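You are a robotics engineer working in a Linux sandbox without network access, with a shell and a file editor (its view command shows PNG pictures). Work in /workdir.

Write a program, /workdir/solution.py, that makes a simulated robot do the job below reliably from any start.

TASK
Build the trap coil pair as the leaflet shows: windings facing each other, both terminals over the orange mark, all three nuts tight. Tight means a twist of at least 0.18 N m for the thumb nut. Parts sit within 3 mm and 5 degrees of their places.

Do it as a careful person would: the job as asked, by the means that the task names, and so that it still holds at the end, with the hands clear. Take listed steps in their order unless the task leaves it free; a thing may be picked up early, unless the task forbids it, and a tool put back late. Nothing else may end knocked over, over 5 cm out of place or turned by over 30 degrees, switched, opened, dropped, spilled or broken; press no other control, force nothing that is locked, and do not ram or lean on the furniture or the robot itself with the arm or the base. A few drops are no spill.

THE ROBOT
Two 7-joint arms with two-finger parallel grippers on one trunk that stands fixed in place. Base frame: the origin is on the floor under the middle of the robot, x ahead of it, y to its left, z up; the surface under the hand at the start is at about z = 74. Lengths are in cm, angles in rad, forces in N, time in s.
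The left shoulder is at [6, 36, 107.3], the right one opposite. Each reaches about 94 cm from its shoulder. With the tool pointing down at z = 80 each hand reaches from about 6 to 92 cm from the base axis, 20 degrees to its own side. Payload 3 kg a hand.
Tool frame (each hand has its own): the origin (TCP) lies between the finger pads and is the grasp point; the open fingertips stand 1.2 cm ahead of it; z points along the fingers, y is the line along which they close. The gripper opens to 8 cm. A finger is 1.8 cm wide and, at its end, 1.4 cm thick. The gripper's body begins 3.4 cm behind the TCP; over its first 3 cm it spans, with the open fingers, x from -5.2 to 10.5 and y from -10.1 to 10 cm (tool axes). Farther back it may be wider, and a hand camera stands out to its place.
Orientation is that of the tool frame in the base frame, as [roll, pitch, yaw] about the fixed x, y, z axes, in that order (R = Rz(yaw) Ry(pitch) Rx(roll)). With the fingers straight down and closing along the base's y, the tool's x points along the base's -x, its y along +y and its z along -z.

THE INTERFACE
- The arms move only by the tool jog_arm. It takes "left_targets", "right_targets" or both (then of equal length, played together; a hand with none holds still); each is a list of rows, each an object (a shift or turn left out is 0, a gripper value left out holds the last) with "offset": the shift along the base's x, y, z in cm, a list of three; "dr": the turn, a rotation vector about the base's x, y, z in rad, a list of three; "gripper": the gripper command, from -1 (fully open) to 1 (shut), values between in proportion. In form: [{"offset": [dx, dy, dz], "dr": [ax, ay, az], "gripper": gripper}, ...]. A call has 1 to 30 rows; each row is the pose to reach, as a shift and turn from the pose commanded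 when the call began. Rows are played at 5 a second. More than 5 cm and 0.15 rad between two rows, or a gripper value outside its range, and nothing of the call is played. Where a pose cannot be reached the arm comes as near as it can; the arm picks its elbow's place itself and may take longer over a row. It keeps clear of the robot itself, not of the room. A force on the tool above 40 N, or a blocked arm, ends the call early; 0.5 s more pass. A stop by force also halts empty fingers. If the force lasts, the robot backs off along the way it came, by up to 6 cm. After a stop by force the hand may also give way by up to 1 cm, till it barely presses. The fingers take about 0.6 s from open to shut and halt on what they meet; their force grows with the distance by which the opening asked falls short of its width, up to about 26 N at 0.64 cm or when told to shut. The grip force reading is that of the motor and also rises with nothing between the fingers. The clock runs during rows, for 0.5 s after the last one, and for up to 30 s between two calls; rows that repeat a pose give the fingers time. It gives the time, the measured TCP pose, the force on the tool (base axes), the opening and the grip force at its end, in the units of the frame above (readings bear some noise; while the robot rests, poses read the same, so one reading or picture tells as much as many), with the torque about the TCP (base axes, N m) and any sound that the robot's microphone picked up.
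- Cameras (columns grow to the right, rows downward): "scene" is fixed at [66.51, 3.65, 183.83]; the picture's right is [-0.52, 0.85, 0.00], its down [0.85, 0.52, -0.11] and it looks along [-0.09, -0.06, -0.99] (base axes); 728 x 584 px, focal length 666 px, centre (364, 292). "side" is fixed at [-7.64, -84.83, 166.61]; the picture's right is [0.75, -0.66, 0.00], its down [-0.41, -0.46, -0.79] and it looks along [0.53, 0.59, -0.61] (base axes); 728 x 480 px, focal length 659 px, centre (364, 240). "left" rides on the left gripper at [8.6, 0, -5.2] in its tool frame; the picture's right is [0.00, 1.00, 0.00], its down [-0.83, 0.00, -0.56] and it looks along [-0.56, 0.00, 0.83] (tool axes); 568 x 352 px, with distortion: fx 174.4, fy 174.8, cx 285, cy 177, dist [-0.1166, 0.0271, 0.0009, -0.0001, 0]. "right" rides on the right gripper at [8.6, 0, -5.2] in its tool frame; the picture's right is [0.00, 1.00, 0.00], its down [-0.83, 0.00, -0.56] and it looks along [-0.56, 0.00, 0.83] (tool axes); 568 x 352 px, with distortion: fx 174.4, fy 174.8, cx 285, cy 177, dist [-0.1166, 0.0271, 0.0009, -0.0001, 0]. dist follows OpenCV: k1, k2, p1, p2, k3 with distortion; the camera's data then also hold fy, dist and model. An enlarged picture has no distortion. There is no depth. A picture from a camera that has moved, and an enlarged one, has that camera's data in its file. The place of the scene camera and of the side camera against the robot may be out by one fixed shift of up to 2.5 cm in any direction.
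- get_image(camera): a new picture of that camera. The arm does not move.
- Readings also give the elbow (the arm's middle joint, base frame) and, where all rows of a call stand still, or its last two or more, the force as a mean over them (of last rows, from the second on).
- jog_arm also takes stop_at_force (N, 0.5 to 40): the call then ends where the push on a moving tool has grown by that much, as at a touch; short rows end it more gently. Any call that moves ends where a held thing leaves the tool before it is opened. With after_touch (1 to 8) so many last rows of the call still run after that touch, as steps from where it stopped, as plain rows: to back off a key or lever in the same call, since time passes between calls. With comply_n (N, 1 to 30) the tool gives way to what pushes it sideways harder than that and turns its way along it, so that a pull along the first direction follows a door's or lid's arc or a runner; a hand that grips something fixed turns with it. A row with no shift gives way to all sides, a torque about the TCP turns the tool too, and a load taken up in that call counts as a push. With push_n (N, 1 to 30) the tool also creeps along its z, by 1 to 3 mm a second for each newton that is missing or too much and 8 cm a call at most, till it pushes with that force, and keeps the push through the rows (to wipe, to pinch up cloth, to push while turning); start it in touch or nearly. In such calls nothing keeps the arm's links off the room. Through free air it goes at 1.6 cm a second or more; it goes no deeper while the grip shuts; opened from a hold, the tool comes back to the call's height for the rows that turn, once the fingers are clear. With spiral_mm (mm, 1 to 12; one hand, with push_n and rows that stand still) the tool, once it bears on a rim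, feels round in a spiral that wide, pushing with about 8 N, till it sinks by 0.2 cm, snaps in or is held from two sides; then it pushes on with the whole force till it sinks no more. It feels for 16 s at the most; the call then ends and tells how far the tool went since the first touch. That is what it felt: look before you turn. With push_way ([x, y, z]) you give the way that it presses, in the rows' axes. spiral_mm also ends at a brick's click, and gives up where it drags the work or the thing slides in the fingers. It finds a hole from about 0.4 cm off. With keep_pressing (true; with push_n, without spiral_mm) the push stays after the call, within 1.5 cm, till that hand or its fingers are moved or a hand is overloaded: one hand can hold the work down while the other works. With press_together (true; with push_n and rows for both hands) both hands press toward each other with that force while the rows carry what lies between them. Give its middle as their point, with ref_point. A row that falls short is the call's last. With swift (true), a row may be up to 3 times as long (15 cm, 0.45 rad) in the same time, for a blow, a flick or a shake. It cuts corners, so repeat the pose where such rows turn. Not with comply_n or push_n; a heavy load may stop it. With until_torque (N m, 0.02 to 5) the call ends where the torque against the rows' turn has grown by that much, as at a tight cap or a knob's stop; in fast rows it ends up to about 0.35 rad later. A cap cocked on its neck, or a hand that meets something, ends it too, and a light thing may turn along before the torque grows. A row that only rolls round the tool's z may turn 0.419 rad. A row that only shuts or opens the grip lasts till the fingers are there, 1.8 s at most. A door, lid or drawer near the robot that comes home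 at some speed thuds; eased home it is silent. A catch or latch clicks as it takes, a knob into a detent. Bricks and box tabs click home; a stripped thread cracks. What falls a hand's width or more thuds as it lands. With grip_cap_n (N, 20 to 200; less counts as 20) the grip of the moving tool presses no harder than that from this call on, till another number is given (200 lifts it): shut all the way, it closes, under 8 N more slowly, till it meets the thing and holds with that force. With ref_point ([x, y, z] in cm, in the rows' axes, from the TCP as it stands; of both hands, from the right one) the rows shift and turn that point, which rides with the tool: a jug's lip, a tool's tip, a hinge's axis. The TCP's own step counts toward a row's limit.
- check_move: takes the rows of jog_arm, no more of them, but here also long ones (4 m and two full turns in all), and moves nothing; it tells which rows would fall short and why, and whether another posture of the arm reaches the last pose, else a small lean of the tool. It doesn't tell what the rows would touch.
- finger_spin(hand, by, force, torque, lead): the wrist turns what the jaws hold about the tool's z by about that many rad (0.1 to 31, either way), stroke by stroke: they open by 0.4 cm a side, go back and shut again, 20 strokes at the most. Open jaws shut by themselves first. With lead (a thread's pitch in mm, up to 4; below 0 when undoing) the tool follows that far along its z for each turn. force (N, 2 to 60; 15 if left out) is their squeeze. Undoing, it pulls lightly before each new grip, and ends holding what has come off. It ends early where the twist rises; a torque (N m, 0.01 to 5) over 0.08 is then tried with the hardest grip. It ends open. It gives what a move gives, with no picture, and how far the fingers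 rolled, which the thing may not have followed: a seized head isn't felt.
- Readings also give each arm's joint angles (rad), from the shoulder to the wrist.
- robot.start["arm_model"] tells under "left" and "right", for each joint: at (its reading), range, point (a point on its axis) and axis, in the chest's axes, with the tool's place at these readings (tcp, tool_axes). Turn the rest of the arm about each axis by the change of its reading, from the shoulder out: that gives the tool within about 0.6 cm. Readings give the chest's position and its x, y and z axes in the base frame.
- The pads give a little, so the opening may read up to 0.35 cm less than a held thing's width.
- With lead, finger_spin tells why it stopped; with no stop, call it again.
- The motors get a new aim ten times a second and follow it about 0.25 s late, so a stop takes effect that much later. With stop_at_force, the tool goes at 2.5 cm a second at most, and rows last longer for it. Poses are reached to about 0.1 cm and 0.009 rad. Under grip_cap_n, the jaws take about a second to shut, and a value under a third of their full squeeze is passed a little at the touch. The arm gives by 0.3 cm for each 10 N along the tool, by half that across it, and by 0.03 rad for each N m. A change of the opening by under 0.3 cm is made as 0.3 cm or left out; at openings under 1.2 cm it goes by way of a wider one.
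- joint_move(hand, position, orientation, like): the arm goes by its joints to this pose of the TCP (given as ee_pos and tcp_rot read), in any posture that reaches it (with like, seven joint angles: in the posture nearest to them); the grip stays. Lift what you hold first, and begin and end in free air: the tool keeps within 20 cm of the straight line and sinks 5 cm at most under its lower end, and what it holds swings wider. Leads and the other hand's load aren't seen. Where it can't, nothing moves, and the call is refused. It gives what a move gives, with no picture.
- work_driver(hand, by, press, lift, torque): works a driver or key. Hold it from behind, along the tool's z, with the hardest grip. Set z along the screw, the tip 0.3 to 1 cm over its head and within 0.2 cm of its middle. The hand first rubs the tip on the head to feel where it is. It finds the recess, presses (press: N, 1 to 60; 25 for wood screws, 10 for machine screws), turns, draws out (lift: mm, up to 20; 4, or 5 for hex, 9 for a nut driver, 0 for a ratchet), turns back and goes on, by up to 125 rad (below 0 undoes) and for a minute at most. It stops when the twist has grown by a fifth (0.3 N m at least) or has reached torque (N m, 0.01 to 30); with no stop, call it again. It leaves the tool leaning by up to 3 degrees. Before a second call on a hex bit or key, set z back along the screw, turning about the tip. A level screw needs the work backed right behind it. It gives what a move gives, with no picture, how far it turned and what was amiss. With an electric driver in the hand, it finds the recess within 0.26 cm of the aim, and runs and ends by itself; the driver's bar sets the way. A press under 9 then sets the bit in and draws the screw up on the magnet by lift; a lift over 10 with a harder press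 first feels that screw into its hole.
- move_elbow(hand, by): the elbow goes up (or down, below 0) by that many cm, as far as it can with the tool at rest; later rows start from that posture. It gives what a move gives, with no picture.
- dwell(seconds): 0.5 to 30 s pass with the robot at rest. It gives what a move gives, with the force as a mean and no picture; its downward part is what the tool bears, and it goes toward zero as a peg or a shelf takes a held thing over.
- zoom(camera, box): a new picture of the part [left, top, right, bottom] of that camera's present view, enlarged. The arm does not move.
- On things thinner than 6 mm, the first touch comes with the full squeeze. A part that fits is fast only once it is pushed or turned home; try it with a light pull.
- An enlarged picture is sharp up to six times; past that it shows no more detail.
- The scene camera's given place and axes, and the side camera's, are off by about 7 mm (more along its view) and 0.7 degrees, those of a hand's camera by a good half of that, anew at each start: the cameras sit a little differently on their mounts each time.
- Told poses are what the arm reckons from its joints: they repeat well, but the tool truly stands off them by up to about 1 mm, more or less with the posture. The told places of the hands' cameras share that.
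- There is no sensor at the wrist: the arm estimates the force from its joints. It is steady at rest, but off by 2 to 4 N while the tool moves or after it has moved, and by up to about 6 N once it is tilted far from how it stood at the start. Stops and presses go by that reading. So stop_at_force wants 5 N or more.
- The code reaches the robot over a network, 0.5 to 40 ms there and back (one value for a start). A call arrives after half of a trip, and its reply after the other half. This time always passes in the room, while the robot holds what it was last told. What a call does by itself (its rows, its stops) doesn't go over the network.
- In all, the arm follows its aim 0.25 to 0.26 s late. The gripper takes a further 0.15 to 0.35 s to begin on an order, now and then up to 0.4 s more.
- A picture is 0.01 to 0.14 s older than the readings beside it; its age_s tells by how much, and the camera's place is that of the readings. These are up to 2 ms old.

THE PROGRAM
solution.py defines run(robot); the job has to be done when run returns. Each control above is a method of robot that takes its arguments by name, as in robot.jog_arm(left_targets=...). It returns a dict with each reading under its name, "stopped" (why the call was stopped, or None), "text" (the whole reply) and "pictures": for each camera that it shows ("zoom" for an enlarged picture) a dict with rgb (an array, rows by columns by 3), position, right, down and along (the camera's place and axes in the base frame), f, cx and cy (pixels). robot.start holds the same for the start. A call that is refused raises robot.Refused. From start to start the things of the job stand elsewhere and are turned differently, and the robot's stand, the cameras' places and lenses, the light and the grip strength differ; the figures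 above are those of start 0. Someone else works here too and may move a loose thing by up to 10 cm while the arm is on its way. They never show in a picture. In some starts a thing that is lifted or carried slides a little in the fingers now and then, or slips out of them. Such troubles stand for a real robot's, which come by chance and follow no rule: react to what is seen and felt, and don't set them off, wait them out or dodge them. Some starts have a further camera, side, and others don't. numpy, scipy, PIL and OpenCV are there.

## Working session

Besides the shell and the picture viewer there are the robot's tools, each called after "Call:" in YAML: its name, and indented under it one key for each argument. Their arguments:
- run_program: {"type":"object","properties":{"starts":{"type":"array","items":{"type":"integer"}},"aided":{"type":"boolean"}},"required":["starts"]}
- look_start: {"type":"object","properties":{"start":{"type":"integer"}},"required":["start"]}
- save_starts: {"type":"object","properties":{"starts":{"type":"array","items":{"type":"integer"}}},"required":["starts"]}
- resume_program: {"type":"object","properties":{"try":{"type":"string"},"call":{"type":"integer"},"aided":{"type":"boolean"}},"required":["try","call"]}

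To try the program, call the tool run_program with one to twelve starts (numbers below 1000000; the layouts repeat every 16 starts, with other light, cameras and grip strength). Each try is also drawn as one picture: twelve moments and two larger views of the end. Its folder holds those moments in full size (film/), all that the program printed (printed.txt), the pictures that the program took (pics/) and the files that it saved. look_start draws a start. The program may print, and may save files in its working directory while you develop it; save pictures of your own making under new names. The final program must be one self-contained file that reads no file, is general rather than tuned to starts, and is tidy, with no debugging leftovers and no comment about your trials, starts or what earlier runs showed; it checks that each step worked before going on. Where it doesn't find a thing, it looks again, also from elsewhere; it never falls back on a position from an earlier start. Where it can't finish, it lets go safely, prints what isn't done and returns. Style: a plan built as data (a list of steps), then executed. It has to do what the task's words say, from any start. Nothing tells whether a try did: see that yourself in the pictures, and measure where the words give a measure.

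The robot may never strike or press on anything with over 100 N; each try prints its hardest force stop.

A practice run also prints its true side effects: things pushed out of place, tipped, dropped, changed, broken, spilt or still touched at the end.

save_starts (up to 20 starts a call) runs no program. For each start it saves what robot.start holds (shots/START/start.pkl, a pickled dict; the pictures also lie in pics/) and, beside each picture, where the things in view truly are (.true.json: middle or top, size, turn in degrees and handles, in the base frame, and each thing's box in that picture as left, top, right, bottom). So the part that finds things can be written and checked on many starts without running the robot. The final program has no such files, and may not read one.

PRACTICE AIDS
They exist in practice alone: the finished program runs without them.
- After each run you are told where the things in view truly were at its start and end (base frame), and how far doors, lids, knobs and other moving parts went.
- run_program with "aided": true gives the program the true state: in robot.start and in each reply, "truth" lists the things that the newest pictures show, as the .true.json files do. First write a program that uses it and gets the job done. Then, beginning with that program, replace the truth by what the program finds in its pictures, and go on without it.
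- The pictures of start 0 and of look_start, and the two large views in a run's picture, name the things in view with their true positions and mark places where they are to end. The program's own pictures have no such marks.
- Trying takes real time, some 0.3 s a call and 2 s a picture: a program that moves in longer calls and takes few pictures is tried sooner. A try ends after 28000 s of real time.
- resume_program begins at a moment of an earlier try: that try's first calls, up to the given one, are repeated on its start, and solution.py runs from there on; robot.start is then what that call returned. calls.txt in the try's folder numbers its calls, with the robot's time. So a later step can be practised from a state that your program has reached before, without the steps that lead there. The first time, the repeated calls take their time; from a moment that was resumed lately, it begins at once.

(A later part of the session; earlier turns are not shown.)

```bash
cd /workdir && for s in 0 1 2 7 11 13; do echo "--- $s"; grep -E "TROUBLE|SLIP" runs/013_start$s/log.txt | cut -c1-220 | head -14; done; grep -nE "tighten|'by'|twist|height" runs/013_start0/log.txt | cut -c1-420 | tail -30
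```

```text
--- 0
[318] TROUBLE Trouble('the upper coil does not sit right in the right hand') fit_in_hand < <lambda> < check_grip < _cg2 < insert
[500] SLIP nut tool [ 62.03 -15.32  87.59   0.33  -0.11   4.41] since grip 6.8 from [ 81.26 -29.91  75.65] ['glide', '_gl2', 'move', 'travel', 'insert']
[502] SLIP now [62.2, -4.1, 84.0]y33.0t0 [65.1, -17.8, 74.7]y-75.0t0 [54.1, 3.0, 84.0]y151.0t0
[502] TROUBLE Trouble('the nut slipped out of the right hand') read < _rd2 < jog < glide < _gl2
[1069] TROUBLE Trouble('nut 1 does not come tight on the coil') tighten < act
[1592] TROUBLE Trouble('nut 1 does not come tight on the coil') tighten < act
[2108] TROUBLE Trouble('nut 1 does not come tight on the coil') tighten < act
[2591] TROUBLE Trouble('nut 1 does not come tight on the coil') tighten < act
[3128] TROUBLE Trouble('nut 1 does not come tight on the coil') tighten < act
--- 1
[190] TROUBLE Trouble('the spacer does not go down') work_down < insert < g < mount < act
[484] TROUBLE Trouble('neither hand can take the nut') rearrange < g < mount < act
[484] TROUBLE Trouble('neither hand can take the nut') rearrange < g < mount < act
[484] TROUBLE Trouble('neither hand can take the nut') rearrange < g < mount < act
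[484] TROUBLE Trouble('neither hand can take the nut') rearrange < g < mount < act
[484] TROUBLE Trouble('neither hand can take the nut') rearrange < g < mount < act
--- 2
[143] TROUBLE Trouble('the cell touched something above its place') insert < g < mount < act
[419] SLIP nut tool [ 68.75 -21.23  86.43   0.     0.     4.45] since grip 3.7 from [ 68.75 -21.21  75.43] ['glide', '_gl2', 'move', 'travel', 'insert']
[421] SLIP now [67.0, -15.9, 74.7]y-175.0t0 [66.4, 4.8, 74.7]y-159.0t0 [64.7, -21.6, 74.7]y170.0t180
[421] TROUBLE Trouble('the nut slipped out of the right hand') read < _rd2 < jog < glide < _gl2
[480] TROUBLE Trouble('nut 1 is not in its place') height_over_seat < _of2 < mount < act
[534] TROUBLE Trouble('cannot find: nut') survey < mount < act
[584] TROUBLE Trouble('cannot find: nut') survey < mount < act
[636] TROUBLE Trouble('cannot find: nut') survey < mount < act
--- 7
[187] TROUBLE Trouble('the spacer cannot be put in its place as it is held') aim < insert < g < mount < act
[231] TROUBLE Trouble('the spacer cannot be put in its place as it is held') aim < insert < g < mount < act
[276] TROUBLE Trouble('the spacer cannot be put in its place as it is held') aim < insert < g < mount < act
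[316] TROUBLE Trouble('the spacer cannot be put in its place as it is held') aim < insert < g < mount < act
[360] TROUBLE Trouble('the spacer cannot be put in its place as it is held') aim < insert < g < mount < act
--- 11
[72] TROUBLE Trouble('the left hand touched something on its way to the lower coil') pick < g < mount < act
[665] TROUBLE Trouble('the left arm did not reach its pose') move < travel < tighten < act
[667] TROUBLE Trouble('the left arm did not reach its pose') move < travel < park < lookouts < survey
[668] TROUBLE Trouble('the left arm did not reach its pose') move < travel < park < lookouts < survey
[670] TROUBLE Trouble('the left arm did not reach its pose') move < travel < park < lookouts < survey
[672] TROUBLE Trouble('the left arm did not reach its pose') move < travel < park < lookouts < survey
[673] TROUBLE Trouble('the left arm did not reach its pose') move < travel < park < act
--- 13
[324] TROUBLE Trouble('the upper coil cannot be put in its place as it is held') aim < insert < g < mount < act
[460] SLIP nut tool [76.62 -2.37 85.25  0.12 -0.12  3.93] since grip 3.7 from [76.63 -2.39 75.59] ['glide', '_gl2', 'move', 'travel', 'insert']
[462] SLIP now [53.0, -5.4, 84.0]y133.0t0 [76.7, -2.3, 74.7]y0.0t0 [70.6, -6.5, 74.7]y165.0t0
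[462] TROUBLE Trouble('the nut slipped out of the right hand') read < _rd2 < jog < glide < _gl2
[492] SLIP nut tool [71.4  -5.39 87.56  0.12 -0.13  3.92] since grip 5.4 from [76.7  -2.19 75.58] ['glide', '_gl2', 'move', 'travel', 'insert']
[494] SLIP now [53.0, -5.4, 84.0]y133.0t0 [74.3, -3.6, 74.7]y0.0t0 [70.6, -6.5, 74.7]y165.0t0
[494] TROUBLE Trouble('the nut slipped out of the right hand') read < _rd2 < jog < glide < _gl2
[680] TROUBLE Trouble('the right arm did not reach its pose') move < travel < tighten < act
[680] TROUBLE Refused('row 2 steps farther than a row can; nothing moved') _answer < call < call < jog < glide
[681] TROUBLE Refused('row 2 steps farther than a row can; nothing moved') _answer < call < call < jog < glide
[682] TROUBLE Refused('row 2 steps farther than a row can; nothing moved') _answer < call < call < jog < glide
[683] TROUBLE Refused('row 2 steps farther than a row can; nothing moved') _answer < call < call < jog < glide
[683] TROUBLE Refused('row 2 steps farther than a row can; nothing moved') _answer < call < call < jog < glide
472:[2666]    r 0 {'hand': 'right', 'by': 25, 'force': 15, 'torque': 0.3, 'lead': 1.0} [63.2, -5.3, 83.99] [-3.142, 0.003, 1.464] F [0.9, 0.4, 1.0] Tz 0.15 op 3.96  ['fingers rolled: 15.533', 'strokes: 6']
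473:[2675]  fit 172_height_over_seat_assembly [57.19 -3.41 74.  ] [   0.     0.  -106.5] d[ 0.07 -0.1   0.  ] r[ 0.   0.  -0.4] e0.71 c0.88 s0.95 m0.66 0.9s
474:[2675]  fit 173_height_over_seat_nut [63.13 -5.17 82.69] [  -0.    -0.2 -106.5] d[-0.01  0.   -0.31] r[-0.1  0.1 -0. ] e0.90 c1.00 s0.61 m0.90 0.0s
475:[2675]   height nut -0.01 [63.2, -5.4, 83.4]y-7.0t0 [52.8, -7.8, 84.0]y-31.0t0 [55.9, 2.5, 84.0]y146.0t0
477:[2754]    r 0 {'hand': 'right', 'by': 25, 'force': 15, 'torque': 0.3, 'lead': 1.0} [63.28, -5.27, 83.95] [3.136, -0.006, -2.503] F [0.4, 1.4, -0.1] Tz 0.02 op 3.98 the twist at the wrist rose to the torque asked for ['fingers rolled: 10.088', 'strokes: 9']
478:[2758]  fit 174_height_over_seat_assembly [57.24 -3.45 74.  ] [   0.     0.  -106.6] d[ 0.05 -0.04  0.  ] r[ 0.   0.  -0.1] e0.71 c0.87 s0.95 m0.66 1.0s
479:[2758]  fit 175_height_over_seat_nut [63.18 -5.22 82.68] [  -0.1   -0.2 -106.6] d[-0.01  0.   -0.32] r[-0.1  0.1 -0. ] e0.88 c1.00 s0.61 m0.88 0.0s
480:[2758]   height nut -0.02 [63.3, -5.4, 83.4]y-7.0t0 [52.8, -7.8, 84.0]y-31.0t0 [55.9, 2.4, 84.0]y146.0t0
485:[2771]   twist 0.09 [63.3, -5.4, 83.4]y-7.0t0 [52.8, -7.9, 84.0]y-31.0t0 [55.9, 2.4, 84.0]y146.0t0
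486:[2799]    r 0 {'hand': 'right', 'by': 25, 'force': 15, 'torque': 0.3, 'lead': 1.0} [63.26, -5.35, 84.07] [3.14, 0.003, -2.529] F [1.5, 1.6, -1.0] Tz 0.16 op 3.89 the twist at the wrist rose to the torque asked for ['fingers rolled: 3.613', 'strokes: 4']
487:[2803]  fit 176_height_over_seat_assembly [57.25 -3.47 74.  ] [   0.     0.  -106.8] d[ 0.   -0.02  0.  ] r[ 0.   0.  -0.2] e0.72 c0.88 s0.96 m0.67 0.9s
488:[2803]  fit 177_height_over_seat_nut [63.17 -5.25 82.69] [   0.    -0.1 -106.8] d[-0.01  0.01 -0.31] r[-0.1  0.  -0. ] e0.87 c1.00 s0.61 m0.87 0.0s
489:[2803]   height nut -0.01 [63.3, -5.4, 83.4]y-7.0t0 [52.8, -7.9, 84.0]y-32.0t0 [55.9, 2.4, 84.0]y146.0t0
494:[2812]   twist -0.01 [63.3, -5.4, 83.4]y-8.0t0 [52.8, -7.9, 84.0]y-32.0t0 [56.0, 2.4, 84.0]y146.0t0
495:[2874]    r 0 {'hand': 'right', 'by': 25, 'force': 15, 'torque': 0.3, 'lead': 1.0} [63.33, -5.32, 84.1] [-3.14, -0.005, 1.334] F [1.4, 2.2, 0.4] Tz 0.12 op 3.96  ['fingers rolled: 15.533', 'strokes: 6']
496:[2883]  fit 178_height_over_seat_assembly [57.33 -3.51 74.  ] [   0.    0. -107.] d[ 0.08 -0.04  0.  ] r[ 0.   0.  -0.3] e0.71 c0.87 s0.95 m0.66 0.8s
497:[2883]  fit 179_height_over_seat_nut [63.24 -5.32 82.69] [  -0.    -0.1 -107. ] d[-0.01  0.01 -0.31] r[-0.  0. -0.] e0.89 c1.00 s0.61 m0.89 0.0s
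498:[2883]   height nut -0.01 [63.4, -5.5, 83.4]y-8.0t0 [52.9, -7.9, 84.0]y-32.0t0 [56.0, 2.4, 84.0]y146.0t0
500:[2968]    r 0 {'hand': 'right', 'by': 25, 'force': 15, 'torque': 0.3, 'lead': 1.0} [63.31, -5.53, 84.14] [-3.142, 0.011, -2.014] F [0.8, 0.0, -1.4] Tz 0.01 op 3.98 the twist at the wrist rose to the torque asked for ['fingers rolled: 15.795', 'strokes: 9']
501:[2971]  fit 180_height_over_seat_assembly [57.36 -3.52 74.  ] [   0.     0.  -107.2] d[ 0.03 -0.01  0.  ] r[ 0.   0.  -0.2] e0.70 c0.88 s0.95 m0.65 0.8s
502:[2971]  fit 181_height_over_seat_nut [63.27 -5.34 82.65] [   0.    -0.  -107.2] d[-0.01  0.01 -0.35] r[-0. -0.  0.] e0.87 c1.00 s0.59 m0.87 0.0s
503:[2971]   height nut -0.05 [63.4, -5.5, 83.4]y-8.0t0 [52.9, -7.9, 84.0]y-32.0t0 [56.1, 2.4, 84.0]y146.0t0
508:[2983]   twist 0.0 [63.4, -5.5, 83.4]y-8.0t0 [52.9, -7.9, 84.0]y-32.0t0 [56.1, 2.4, 84.0]y146.0t0
509:[3037]    r 0 {'hand': 'right', 'by': 25, 'force': 15, 'torque': 0.3, 'lead': 1.0} [63.42, -5.51, 84.05] [-3.141, 0.005, -3.077] F [1.9, 0.7, -0.6] Tz 0.02 op 3.89 the twist at the wrist rose to the torque asked for ['fingers rolled: 10.42', 'strokes: 6']
510:[3042]  fit 182_height_over_seat_assembly [57.44 -3.55 74.  ] [   0.     0.  -107.5] d[ 0.08 -0.03  0.  ] r[ 0.   0.  -0.3] e0.71 c0.87 s0.95 m0.65 0.8s
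511:[3042]  fit 183_height_over_seat_nut [63.35 -5.4  82.69] [  -0.    -0.1 -107.5] d[-0.    0.   -0.31] r[-0.1  0.   0. ] e0.86 c1.00 s0.60 m0.86 0.0s
512:[3042]   height nut -0.01 [63.4, -5.6, 83.4]y-9.0t0 [52.9, -7.9, 84.0]y-32.0t0 [56.2, 2.4, 84.0]y145.0t0
517:[3056]   twist 0.18 [63.4, -5.6, 83.4]y-10.0t0 [52.9, -7.9, 84.0]y-32.0t0 [56.2, 2.4, 84.0]y145.0t0
518:[3122]    r 0 {'hand': 'right', 'by': 25, 'force': 15, 'torque': 0.3, 'lead': 1.0} [63.54, -5.59, 84.17] [3.141, -0.012, 2.669] F [1.5, 1.4, -1.4] Tz -0.08 op 3.98 the twist at the wrist rose to the torque asked for ['fingers rolled: 13.491', 'strokes: 7']
519:[3128] TROUBLE Trouble('nut 1 does not come tight on the coil') tighten < act
```

```bash
cd /workdir && grep -nE "tighten|'by'|twist|height|until_torque" runs/013_start0/log.txt | cut -c1-300 | sed -n 10,42p; for s in 11 13; do echo; grep -nE "tighten|'by'|twist|height nut|until_torque" runs/013_start$s/log.txt | cut -c1-300 | tail -12; done; grep -n "finger_spin" runs/00[3-7]*/calls.txt | head -20 | cut -c1-250
```

```text
120:[246]  fit 060_height_over_seat_assembly [56.06 -2.83 74.  ] [   0.    0. -101.] d[-0.01  0.05  0.  ] r[ 0.   0.  -0.1] e0.73 c0.76 s0.79 m0.63 0.5s
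121:[246]  fit 061_height_over_seat_spacer [54.03  3.03 75.98] [   0.3   -0.1 -101. ] d[-0.01  0.   -0.32] r[-0.2 -0.3 -0. ] e0.94 c0.96 s0.70 m0.92 0.1s
122:[246]   height spacer -0.02 
142:[288]  fit 068_height_over_seat_assembly [56.   -2.79 74.  ] [   0.    0. -101.] d[-0. -0.  0.] r[0.  0.  0.1] e0.75 c0.76 s0.94 m0.64 0.5s
143:[288]  fit 069_height_over_seat_spacer [51.91 -7.46 76.02] [   0.2    0.2 -101. ] d[-0.02  0.   -0.28] r[ 0.1 -0.3 -0. ] e0.95 c0.90 s0.70 m0.90 0.1s
144:[288]   height spacer 0.02 
184:[382]  fit 083_height_over_seat_assembly [55.97 -2.67 74.  ] [   0.     0.  -101.3] d[-0.02 -0.    0.  ] r[0. 0. 0.] e0.84 c0.79 s0.27 m0.74 0.5s
185:[382]  fit 084_height_over_seat_upper_coil [56.01 -2.66 80.91] [   0.2    0.2 -101.3] d[ 0.04  0.01 -0.29] r[ 0.1 -0.2 -0. ] e0.80 c0.92 s0.93 m0.76 0.1s
186:[382]   height upper coil 0.01 
205:[424]  fit 091_height_over_seat_assembly [55.99 -2.68 74.  ] [   0.     0.  -101.4] d[ 0.01 -0.01  0.  ] r[ 0.   0.  -0.1] e0.74 c0.82 s0.95 m0.66 0.8s
206:[424]  fit 092_height_over_seat_nut [62.06 -3.9  83.3 ] [  -0.1   -0.1 -101.4] d[-0.01  0.   -0.3 ] r[-0.1  0.1  0. ] e0.82 c1.00 s0.80 m0.81 0.0s
207:[424]   height nut -0.0 [62.2, -4.1, 84.0]y33.0t0 [81.3, -30.1, 74.7]y-62.0t0 [68.9, -10.4, 74.7]y52.0t0
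229:[469]  fit 099_height_over_seat_assembly [56.01 -2.66 74.  ] [   0.     0.  -101.5] d[0.   0.01 0.  ] r[ 0.  0. -0.] e0.80 c0.79 s0.97 m0.70 1.0s
230:[469]  fit 100_height_over_seat_nut [54.03  3.23 83.31] [   0.1   -0.2 -101.5] d[-0.02  0.01 -0.29] r[-0.2 -0.  -0. ] e0.84 c0.90 s0.80 m0.79 0.0s
231:[469]   height nut 0.01 [62.2, -4.1, 84.0]y33.0t0 [81.3, -30.1, 74.7]y-62.0t0 [54.1, 3.0, 84.0]y151.0t0
267:[538]  fit 112_height_over_seat_assembly [55.95 -2.71 74.  ] [   0.     0.  -101.3] d[-0.01 -0.    0.  ] r[0.  0.  0.1] e0.73 c0.88 s0.85 m0.68 0.8s
268:[538]  fit 113_height_over_seat_nut [51.86 -7.37 83.24] [   0.    -0.1 -101.3] d[ 0.01  0.   -0.36] r[-0.1 -0.   0. ] e0.89 c1.00 s0.78 m0.89 0.0s
269:[538]   height nut -0.06 [62.2, -4.1, 84.0]y33.0t0 [52.0, -7.5, 84.0]y-26.0t0 [54.1, 3.0, 84.0]y151.0t0
270:[538] == tighten nut 1
272:[549]  fit 114_height_over_seat_assembly [55.98 -2.7  74.  ] [   0.     0.  -101.3] d[0.01 0.12 0.  ] r[0. 0. 0.] e0.69 c0.87 s0.96 m0.64 0.7s
273:[549]  fit 115_height_over_seat_nut [62.06 -3.91 83.32] [   0.    -0.  -101.3] d[0.   0.   0.32] r[-0. -0.  0.] e0.82 c0.97 s0.78 m0.80 0.0s
274:[549]   height nut 0.62 [62.2, -4.1, 84.0]y33.0t0 [52.0, -7.5, 84.0]y-26.0t0 [54.1, 3.0, 84.0]y151.0t0
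276:[621]    r 0 {'hand': 'right', 'by': 25, 'force': 15, 'torque': 0.3, 'lead': 1.0} [62.13, -4.02, 84.44] [-3.14, -0.009, 1.364] F [-0.6, 0.7, 0.6] Tz -0.05 op 3.89  ['fingers rolled: 18.85', 'strokes: 7']
277:[630]  fit 116_height_over_seat_assembly [55.99 -2.7  74.  ] [   0.     0.  -101.3] d[ 0.   -0.01  0.  ] r[0.  0.  0.1] e0.71 c0.88 s0.96 m0.66 0.8s
278:[630]  fit 117_height_over_seat_nut [62.06 -3.91 82.99] [   0.    -0.  -101.3] d[-0.01  0.   -0.01] r[-0. -0. -0.] e0.85 c1.00 s0.72 m0.85 0.0s
279:[630]   height nut 0.29 [62.2, -4.1, 83.7]y33.0t0 [52.0, -7.5, 84.0]y-26.0t0 [54.1, 3.0, 84.0]y151.0t0
281:[699]    r 0 {'hand': 'right', 'by': 25, 'force': 15, 'torque': 0.3, 'lead': 1.0} [62.12, -4.05, 84.1] [3.134, 0.007, 1.364] F [0.3, 0.5, -0.3] Tz -0.02 op 3.89  ['fingers rolled: 18.85', 'strokes: 7']
282:[708]  fit 118_height_over_seat_assembly [55.98 -2.71 74.  ] [   0.     0.  -101.3] d[-0. -0.  0.] r[ 0.  0. -0.] e0.71 c0.87 s0.96 m0.65 1.0s
283:[708]  fit 119_height_over_seat_nut [62.04 -3.92 82.68] [   0.    -0.1 -101.3] d[-0.02  0.   -0.32] r[-0.1 -0.   0. ] e0.87 c1.00 s0.61 m0.87 0.0s
284:[708]   height nut -0.02 [62.2, -4.1, 83.4]y33.0t0 [52.0, -7.5, 84.0]y-26.0t0 [54.1, 3.0, 84.0]y151.0t0
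286:[780]    r 0 {'hand': 'right', 'by': 25, 'force': 15, 'torque': 0.3, 'lead': 1.0} [62.28, -4.28, 84.15] [3.141, -0.005, 2.109] F [-0.1, 0.9, -0.4] Tz 0.1 op 3.89  ['fingers rolled: 11.764', 'strokes: 8']
287:[787]  fit 120_height_over_seat_assembly [56.05 -2.76 74.  ] [   0.     0.  -101.7] d[ 0.06 -0.05  0.  ] r[ 0.   0.  -0.4] e0.70 c0.88 s0.95 m0.65 0.8s
288:[787]  fit 121_height_over_seat_nut [62.1  -4.01 82.69] [  -0.1   -0.1 -101.7] d[-0.02  0.01 -0.31] r[-0.1  0.1 -0. ] e0.92 c1.00 s0.61 m0.92 0.0s

262:[495]   height nut -0.02 [52.4, 11.3, 84.0]y-132.0t0 [80.4, -12.2, 74.7]y-105.0t0 [53.5, -15.6, 74.7]y-159.0t0
283:[536]   height nut -0.07 [52.4, 11.3, 84.0]y-132.0t0 [80.4, -12.2, 74.7]y-105.0t0 [48.0, 1.5, 84.0]y-137.0t0
304:[580]   height nut -0.01 [52.4, 11.3, 84.0]y-132.0t0 [58.6, 2.5, 84.0]y-40.0t0 [48.0, 1.5, 84.0]y-137.0t0
305:[580] == tighten nut 1
309:[591]   height nut 0.58 [52.4, 11.3, 84.0]y-132.0t0 [58.6, 2.5, 84.0]y-40.0t0 [48.0, 1.5, 84.0]y-137.0t0
311:[660]    l 0 {'hand': 'left', 'by': 25, 'force': 15, 'torque': 0.3, 'lead': 1.0} [52.37, 11.31, 84.44] [-3.136, 0.004, -1.313] F [1.2, -0.6, 0.5] Tz 0.15 op 3.88  ['fingers rolled: 18.675', 'strokes: 7']
314:[665] TROUBLE Trouble('the left arm did not reach its pose') move < travel < tighten < act
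316:[665] == tighten nut 1
321:[667] == tighten nut 1
326:[668] == tighten nut 1
331:[670] == tighten nut 1

216:[433]   height nut -0.06 [53.0, -5.4, 84.0]y133.0t0 [76.7, -2.5, 74.7]y-7.0t0 [70.6, -6.5, 74.7]y165.0t0
273:[537]   height nut -0.04 [53.0, -5.4, 84.0]y133.0t0 [62.2, -11.1, 84.0]y13.0t0 [70.6, -6.5, 74.7]y165.0t0
296:[586]   height nut 0.01 [53.0, -5.4, 84.0]y133.0t0 [62.2, -11.1, 84.0]y14.0t0 [62.5, -0.3, 84.0]y89.0t0
297:[586] == tighten nut 1
301:[598]   height nut 0.54 [53.0, -5.4, 84.0]y133.0t0 [62.2, -11.1, 84.0]y14.0t0 [62.5, -0.3, 84.0]y89.0t0
303:[672]    r 0 {'hand': 'right', 'by': 25, 'force': 15, 'torque': 0.3, 'lead': 1.0} [53.06, -5.43, 84.36] [3.138, -0.012, 1.349] F [0.8, -0.3, 0.4] Tz -0.02 op 3.89  ['fingers rolled: 19.024', 'strokes: 7']
306:[680] TROUBLE Trouble('the right arm did not reach its pose') move < travel < tighten < act
308:[680] == tighten nut 1
311:[680] == tighten nut 1
314:[681] == tighten nut 1
317:[682] == tighten nut 1
runs/007_start0/calls.txt:141:141 227.3 s finger_spin
runs/007_start0/calls.txt:143:143 229.3 s finger_spin
runs/007_start0/calls.txt:145:145 231.3 s finger_spin
runs/007_start0/calls.txt:147:147 233.4 s finger_spin
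runs/007_start0/calls.txt:167:167 318.4 s finger_spin
runs/007_start0/calls.txt:169:169 380.6 s finger_spin
runs/007_start0/calls.txt:171:171 415.6 s finger_spin
```

```bash
cd /workdir && for f in dev/t12.py dev/t13.py dev/t14.py dev/t15.py; do echo "## $f"; cat $f; done; grep -E "start|at " runs/014_start7/log.txt | head -4 | cut -c1-200; grep -E " at r" runs/014_start7/log.txt | head -1 | cut -c1-200
```

```text
## dev/t12.py
from dv import *
for run in sys.argv[1:]:
    for f in sorted(glob.glob(f'/workdir/runs/{run}/dbg_*fit_in_hand*.pkl'))[:14]:
        d=pickle.load(open(f,'rb')); S=inv(d['tool'])@camera_pose(d['pic'])
        print(os.path.basename(f)[4:-4].ljust(30),S[:3,3].round(2),Rotation.from_matrix(S[:3,:3]).as_euler('xyz',degrees=True).round(2),d['pic'].get('age_s'),round(d['pic']['f']),d['pic']['cx'],d['pic']['cy'])
print({k:v for k,v in d['pic'].items() if k!='rgb'})
## dev/t13.py
from dv import *
ims=[]
FL=end_over_end(NUT_HEIGHT)
for f in sorted(glob.glob('/workdir/runs/013_start[02]/dbg_*_nut.pkl'))+sorted(glob.glob('/workdir/runs/013_start13/dbg_*_nut.pkl')):
    if not ('search' in f or 'measure' in f): continue
    v,d=load(f); T=d['T']
    if d['fit'][1]<.4: continue
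    P=d['fit'][0]
    a=v.fit(NUT,P,(.5,.5,0,0,0,0),d['oth']); b=v.fit(NUT,P@FL,(.5,.5,0,0,0,0),d['oth'])
    e=max((v.fit(NUT,pose(P[:3,3])@turn(z=y*DEG)@lying(NUT).pose,(.5,.5,0,0,0,.3),d['oth']) for y in range(0,360,30)),key=merit)
    t=[t for t in d['truth'] if t['name']=='thumb nut' and 'centre' in t]; t=min(t,key=lambda t:np.linalg.norm(t['centre']-P[:3,3]))
    print(f[18:-4].ljust(36),'tilt',t['tilt'],f'up {merit(a):.2f} flip {merit(b):.2f} edge {merit(e):.2f}', round(v.pixels_per_cm(P[:3,3])))
    if t['tilt']>90 and len(ims)<6: ims+=[overlay(v,[(NUT,a.pose)],crop=(300,240)),overlay(v,[(NUT,b.pose)],crop=(300,240))]
cv2.imwrite('/workdir/tmp/m.png',np.hstack([np.vstack(ims[i:i+2]) for i in range(0,len(ims),2)])[...,::-1])
## dev/t14.py
from dv import *
data=[load(f) for f in sorted(glob.glob('/workdir/runs/013_start*/dbg_*measure_lower_coil.pkl'))[::2]+sorted(glob.glob('/workdir/runs/013_start*/dbg_*seat_lower_coil.pkl'))[::2]+sorted(glob.glob('/workdir/runs/013_start*/dbg_002*lower_coil.pkl'))[::2]]
def coil(R,h,hole=.34,hub=2.8):
    return Shape(Prism(COIL_OUTLINE, 0, FLANGE, "lime", [(0, 0, BORE)] + [(*stud, hole) for stud in STUDS]),
    Prism((0, 0, R), FLANGE, h, "red", [(0, 0, hub)]),
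    Prism((0, 0, hub), FLANGE, COIL_HEIGHT, None, [(0, 0, BORE)], edges="t"),
    Prism(rectangle(-1, 1, -6.1, -5.2), FLANGE, 1.5, "red"),
    Prism(rectangle(-1, 1, -6.1, -5.2), -0.01, 0, "red", edges="b"))
for a in [(4.85,1.8),(4.8,1.8),(4.75,1.8),(4.7,1.8),(4.8,1.7),(4.75,1.7),(4.7,1.7),(4.75,1.6),(4.75,1.75,.4),(4.75,1.75,.34,2.85)]:
    C=coil(*a); m=[merit(v.judge(C,v.refine(C,d['fit'][0],pose(d['fit'][0][:3,3]),np.array([.3,.3,.1,0,0,.02]),d['oth'],.05),d['oth'])) for v,d in data]
    print(a,np.round(m,2),np.mean(m).round(3))
## dev/t15.py
from dv import *
fs=sorted(glob.glob('/workdir/runs/013*/dbg_*confirm_assembly.pkl'))+sorted(glob.glob('/workdir/runs/013_start1[13]/dbg_*measure_assembly.pkl'))[::3]
for f in fs:
    v,d=load(f); T=d['fit'][0]; out=[]
    for c,skin in d['shape'].skin(apply(inv(T),v.eye)).items():
        s=apply(T,skin); s=s[v.shows(s,d['oth'])]
        if len(s)>3: out.append(f"{c} {len(s)} {sample(v.colours[c],v.project(s)).mean():.2f}")
    print(f[18:-4],len(d['seated']),f"e{d['fit'][1]:.2f}",out)
[1] start l [ 63.11  24.38 110.08   0.     0.     3.14] q [ 0.14  0.09  0.07  1.89 -0.01  1.17  0.2 ] elbow [16.68, 34.0, 138.09]
[5] at l [ 39.99  52.   104.03   0.     0.     3.14] q [-0.16 -0.52 -0.27  2.65 -0.16  1.   -0.31] elbow [-2.9, 36.82, 138.69]
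[10] at l [73.96 21.93 89.89  0.    0.01  2.14] q [ 0.19  0.64  0.01  1.6  -0.01  0.91 -0.79] elbow [30.9, 31.01, 127.8]
[14] at l [55.03 -7.9  92.05 -0.   -0.    1.94] q [ 0.58  0.5   0.17  1.77 -0.11  0.87 -0.4 ] elbow [23.89, 22.7, 131.11]
[107] at r [ 39.97 -51.98 104.     0.    -0.     3.14] q [-0.16 -0.52 -0.27  2.65 -0.16  0.99 -0.32] elbow [-2.9, -36.82, 138.7]
```

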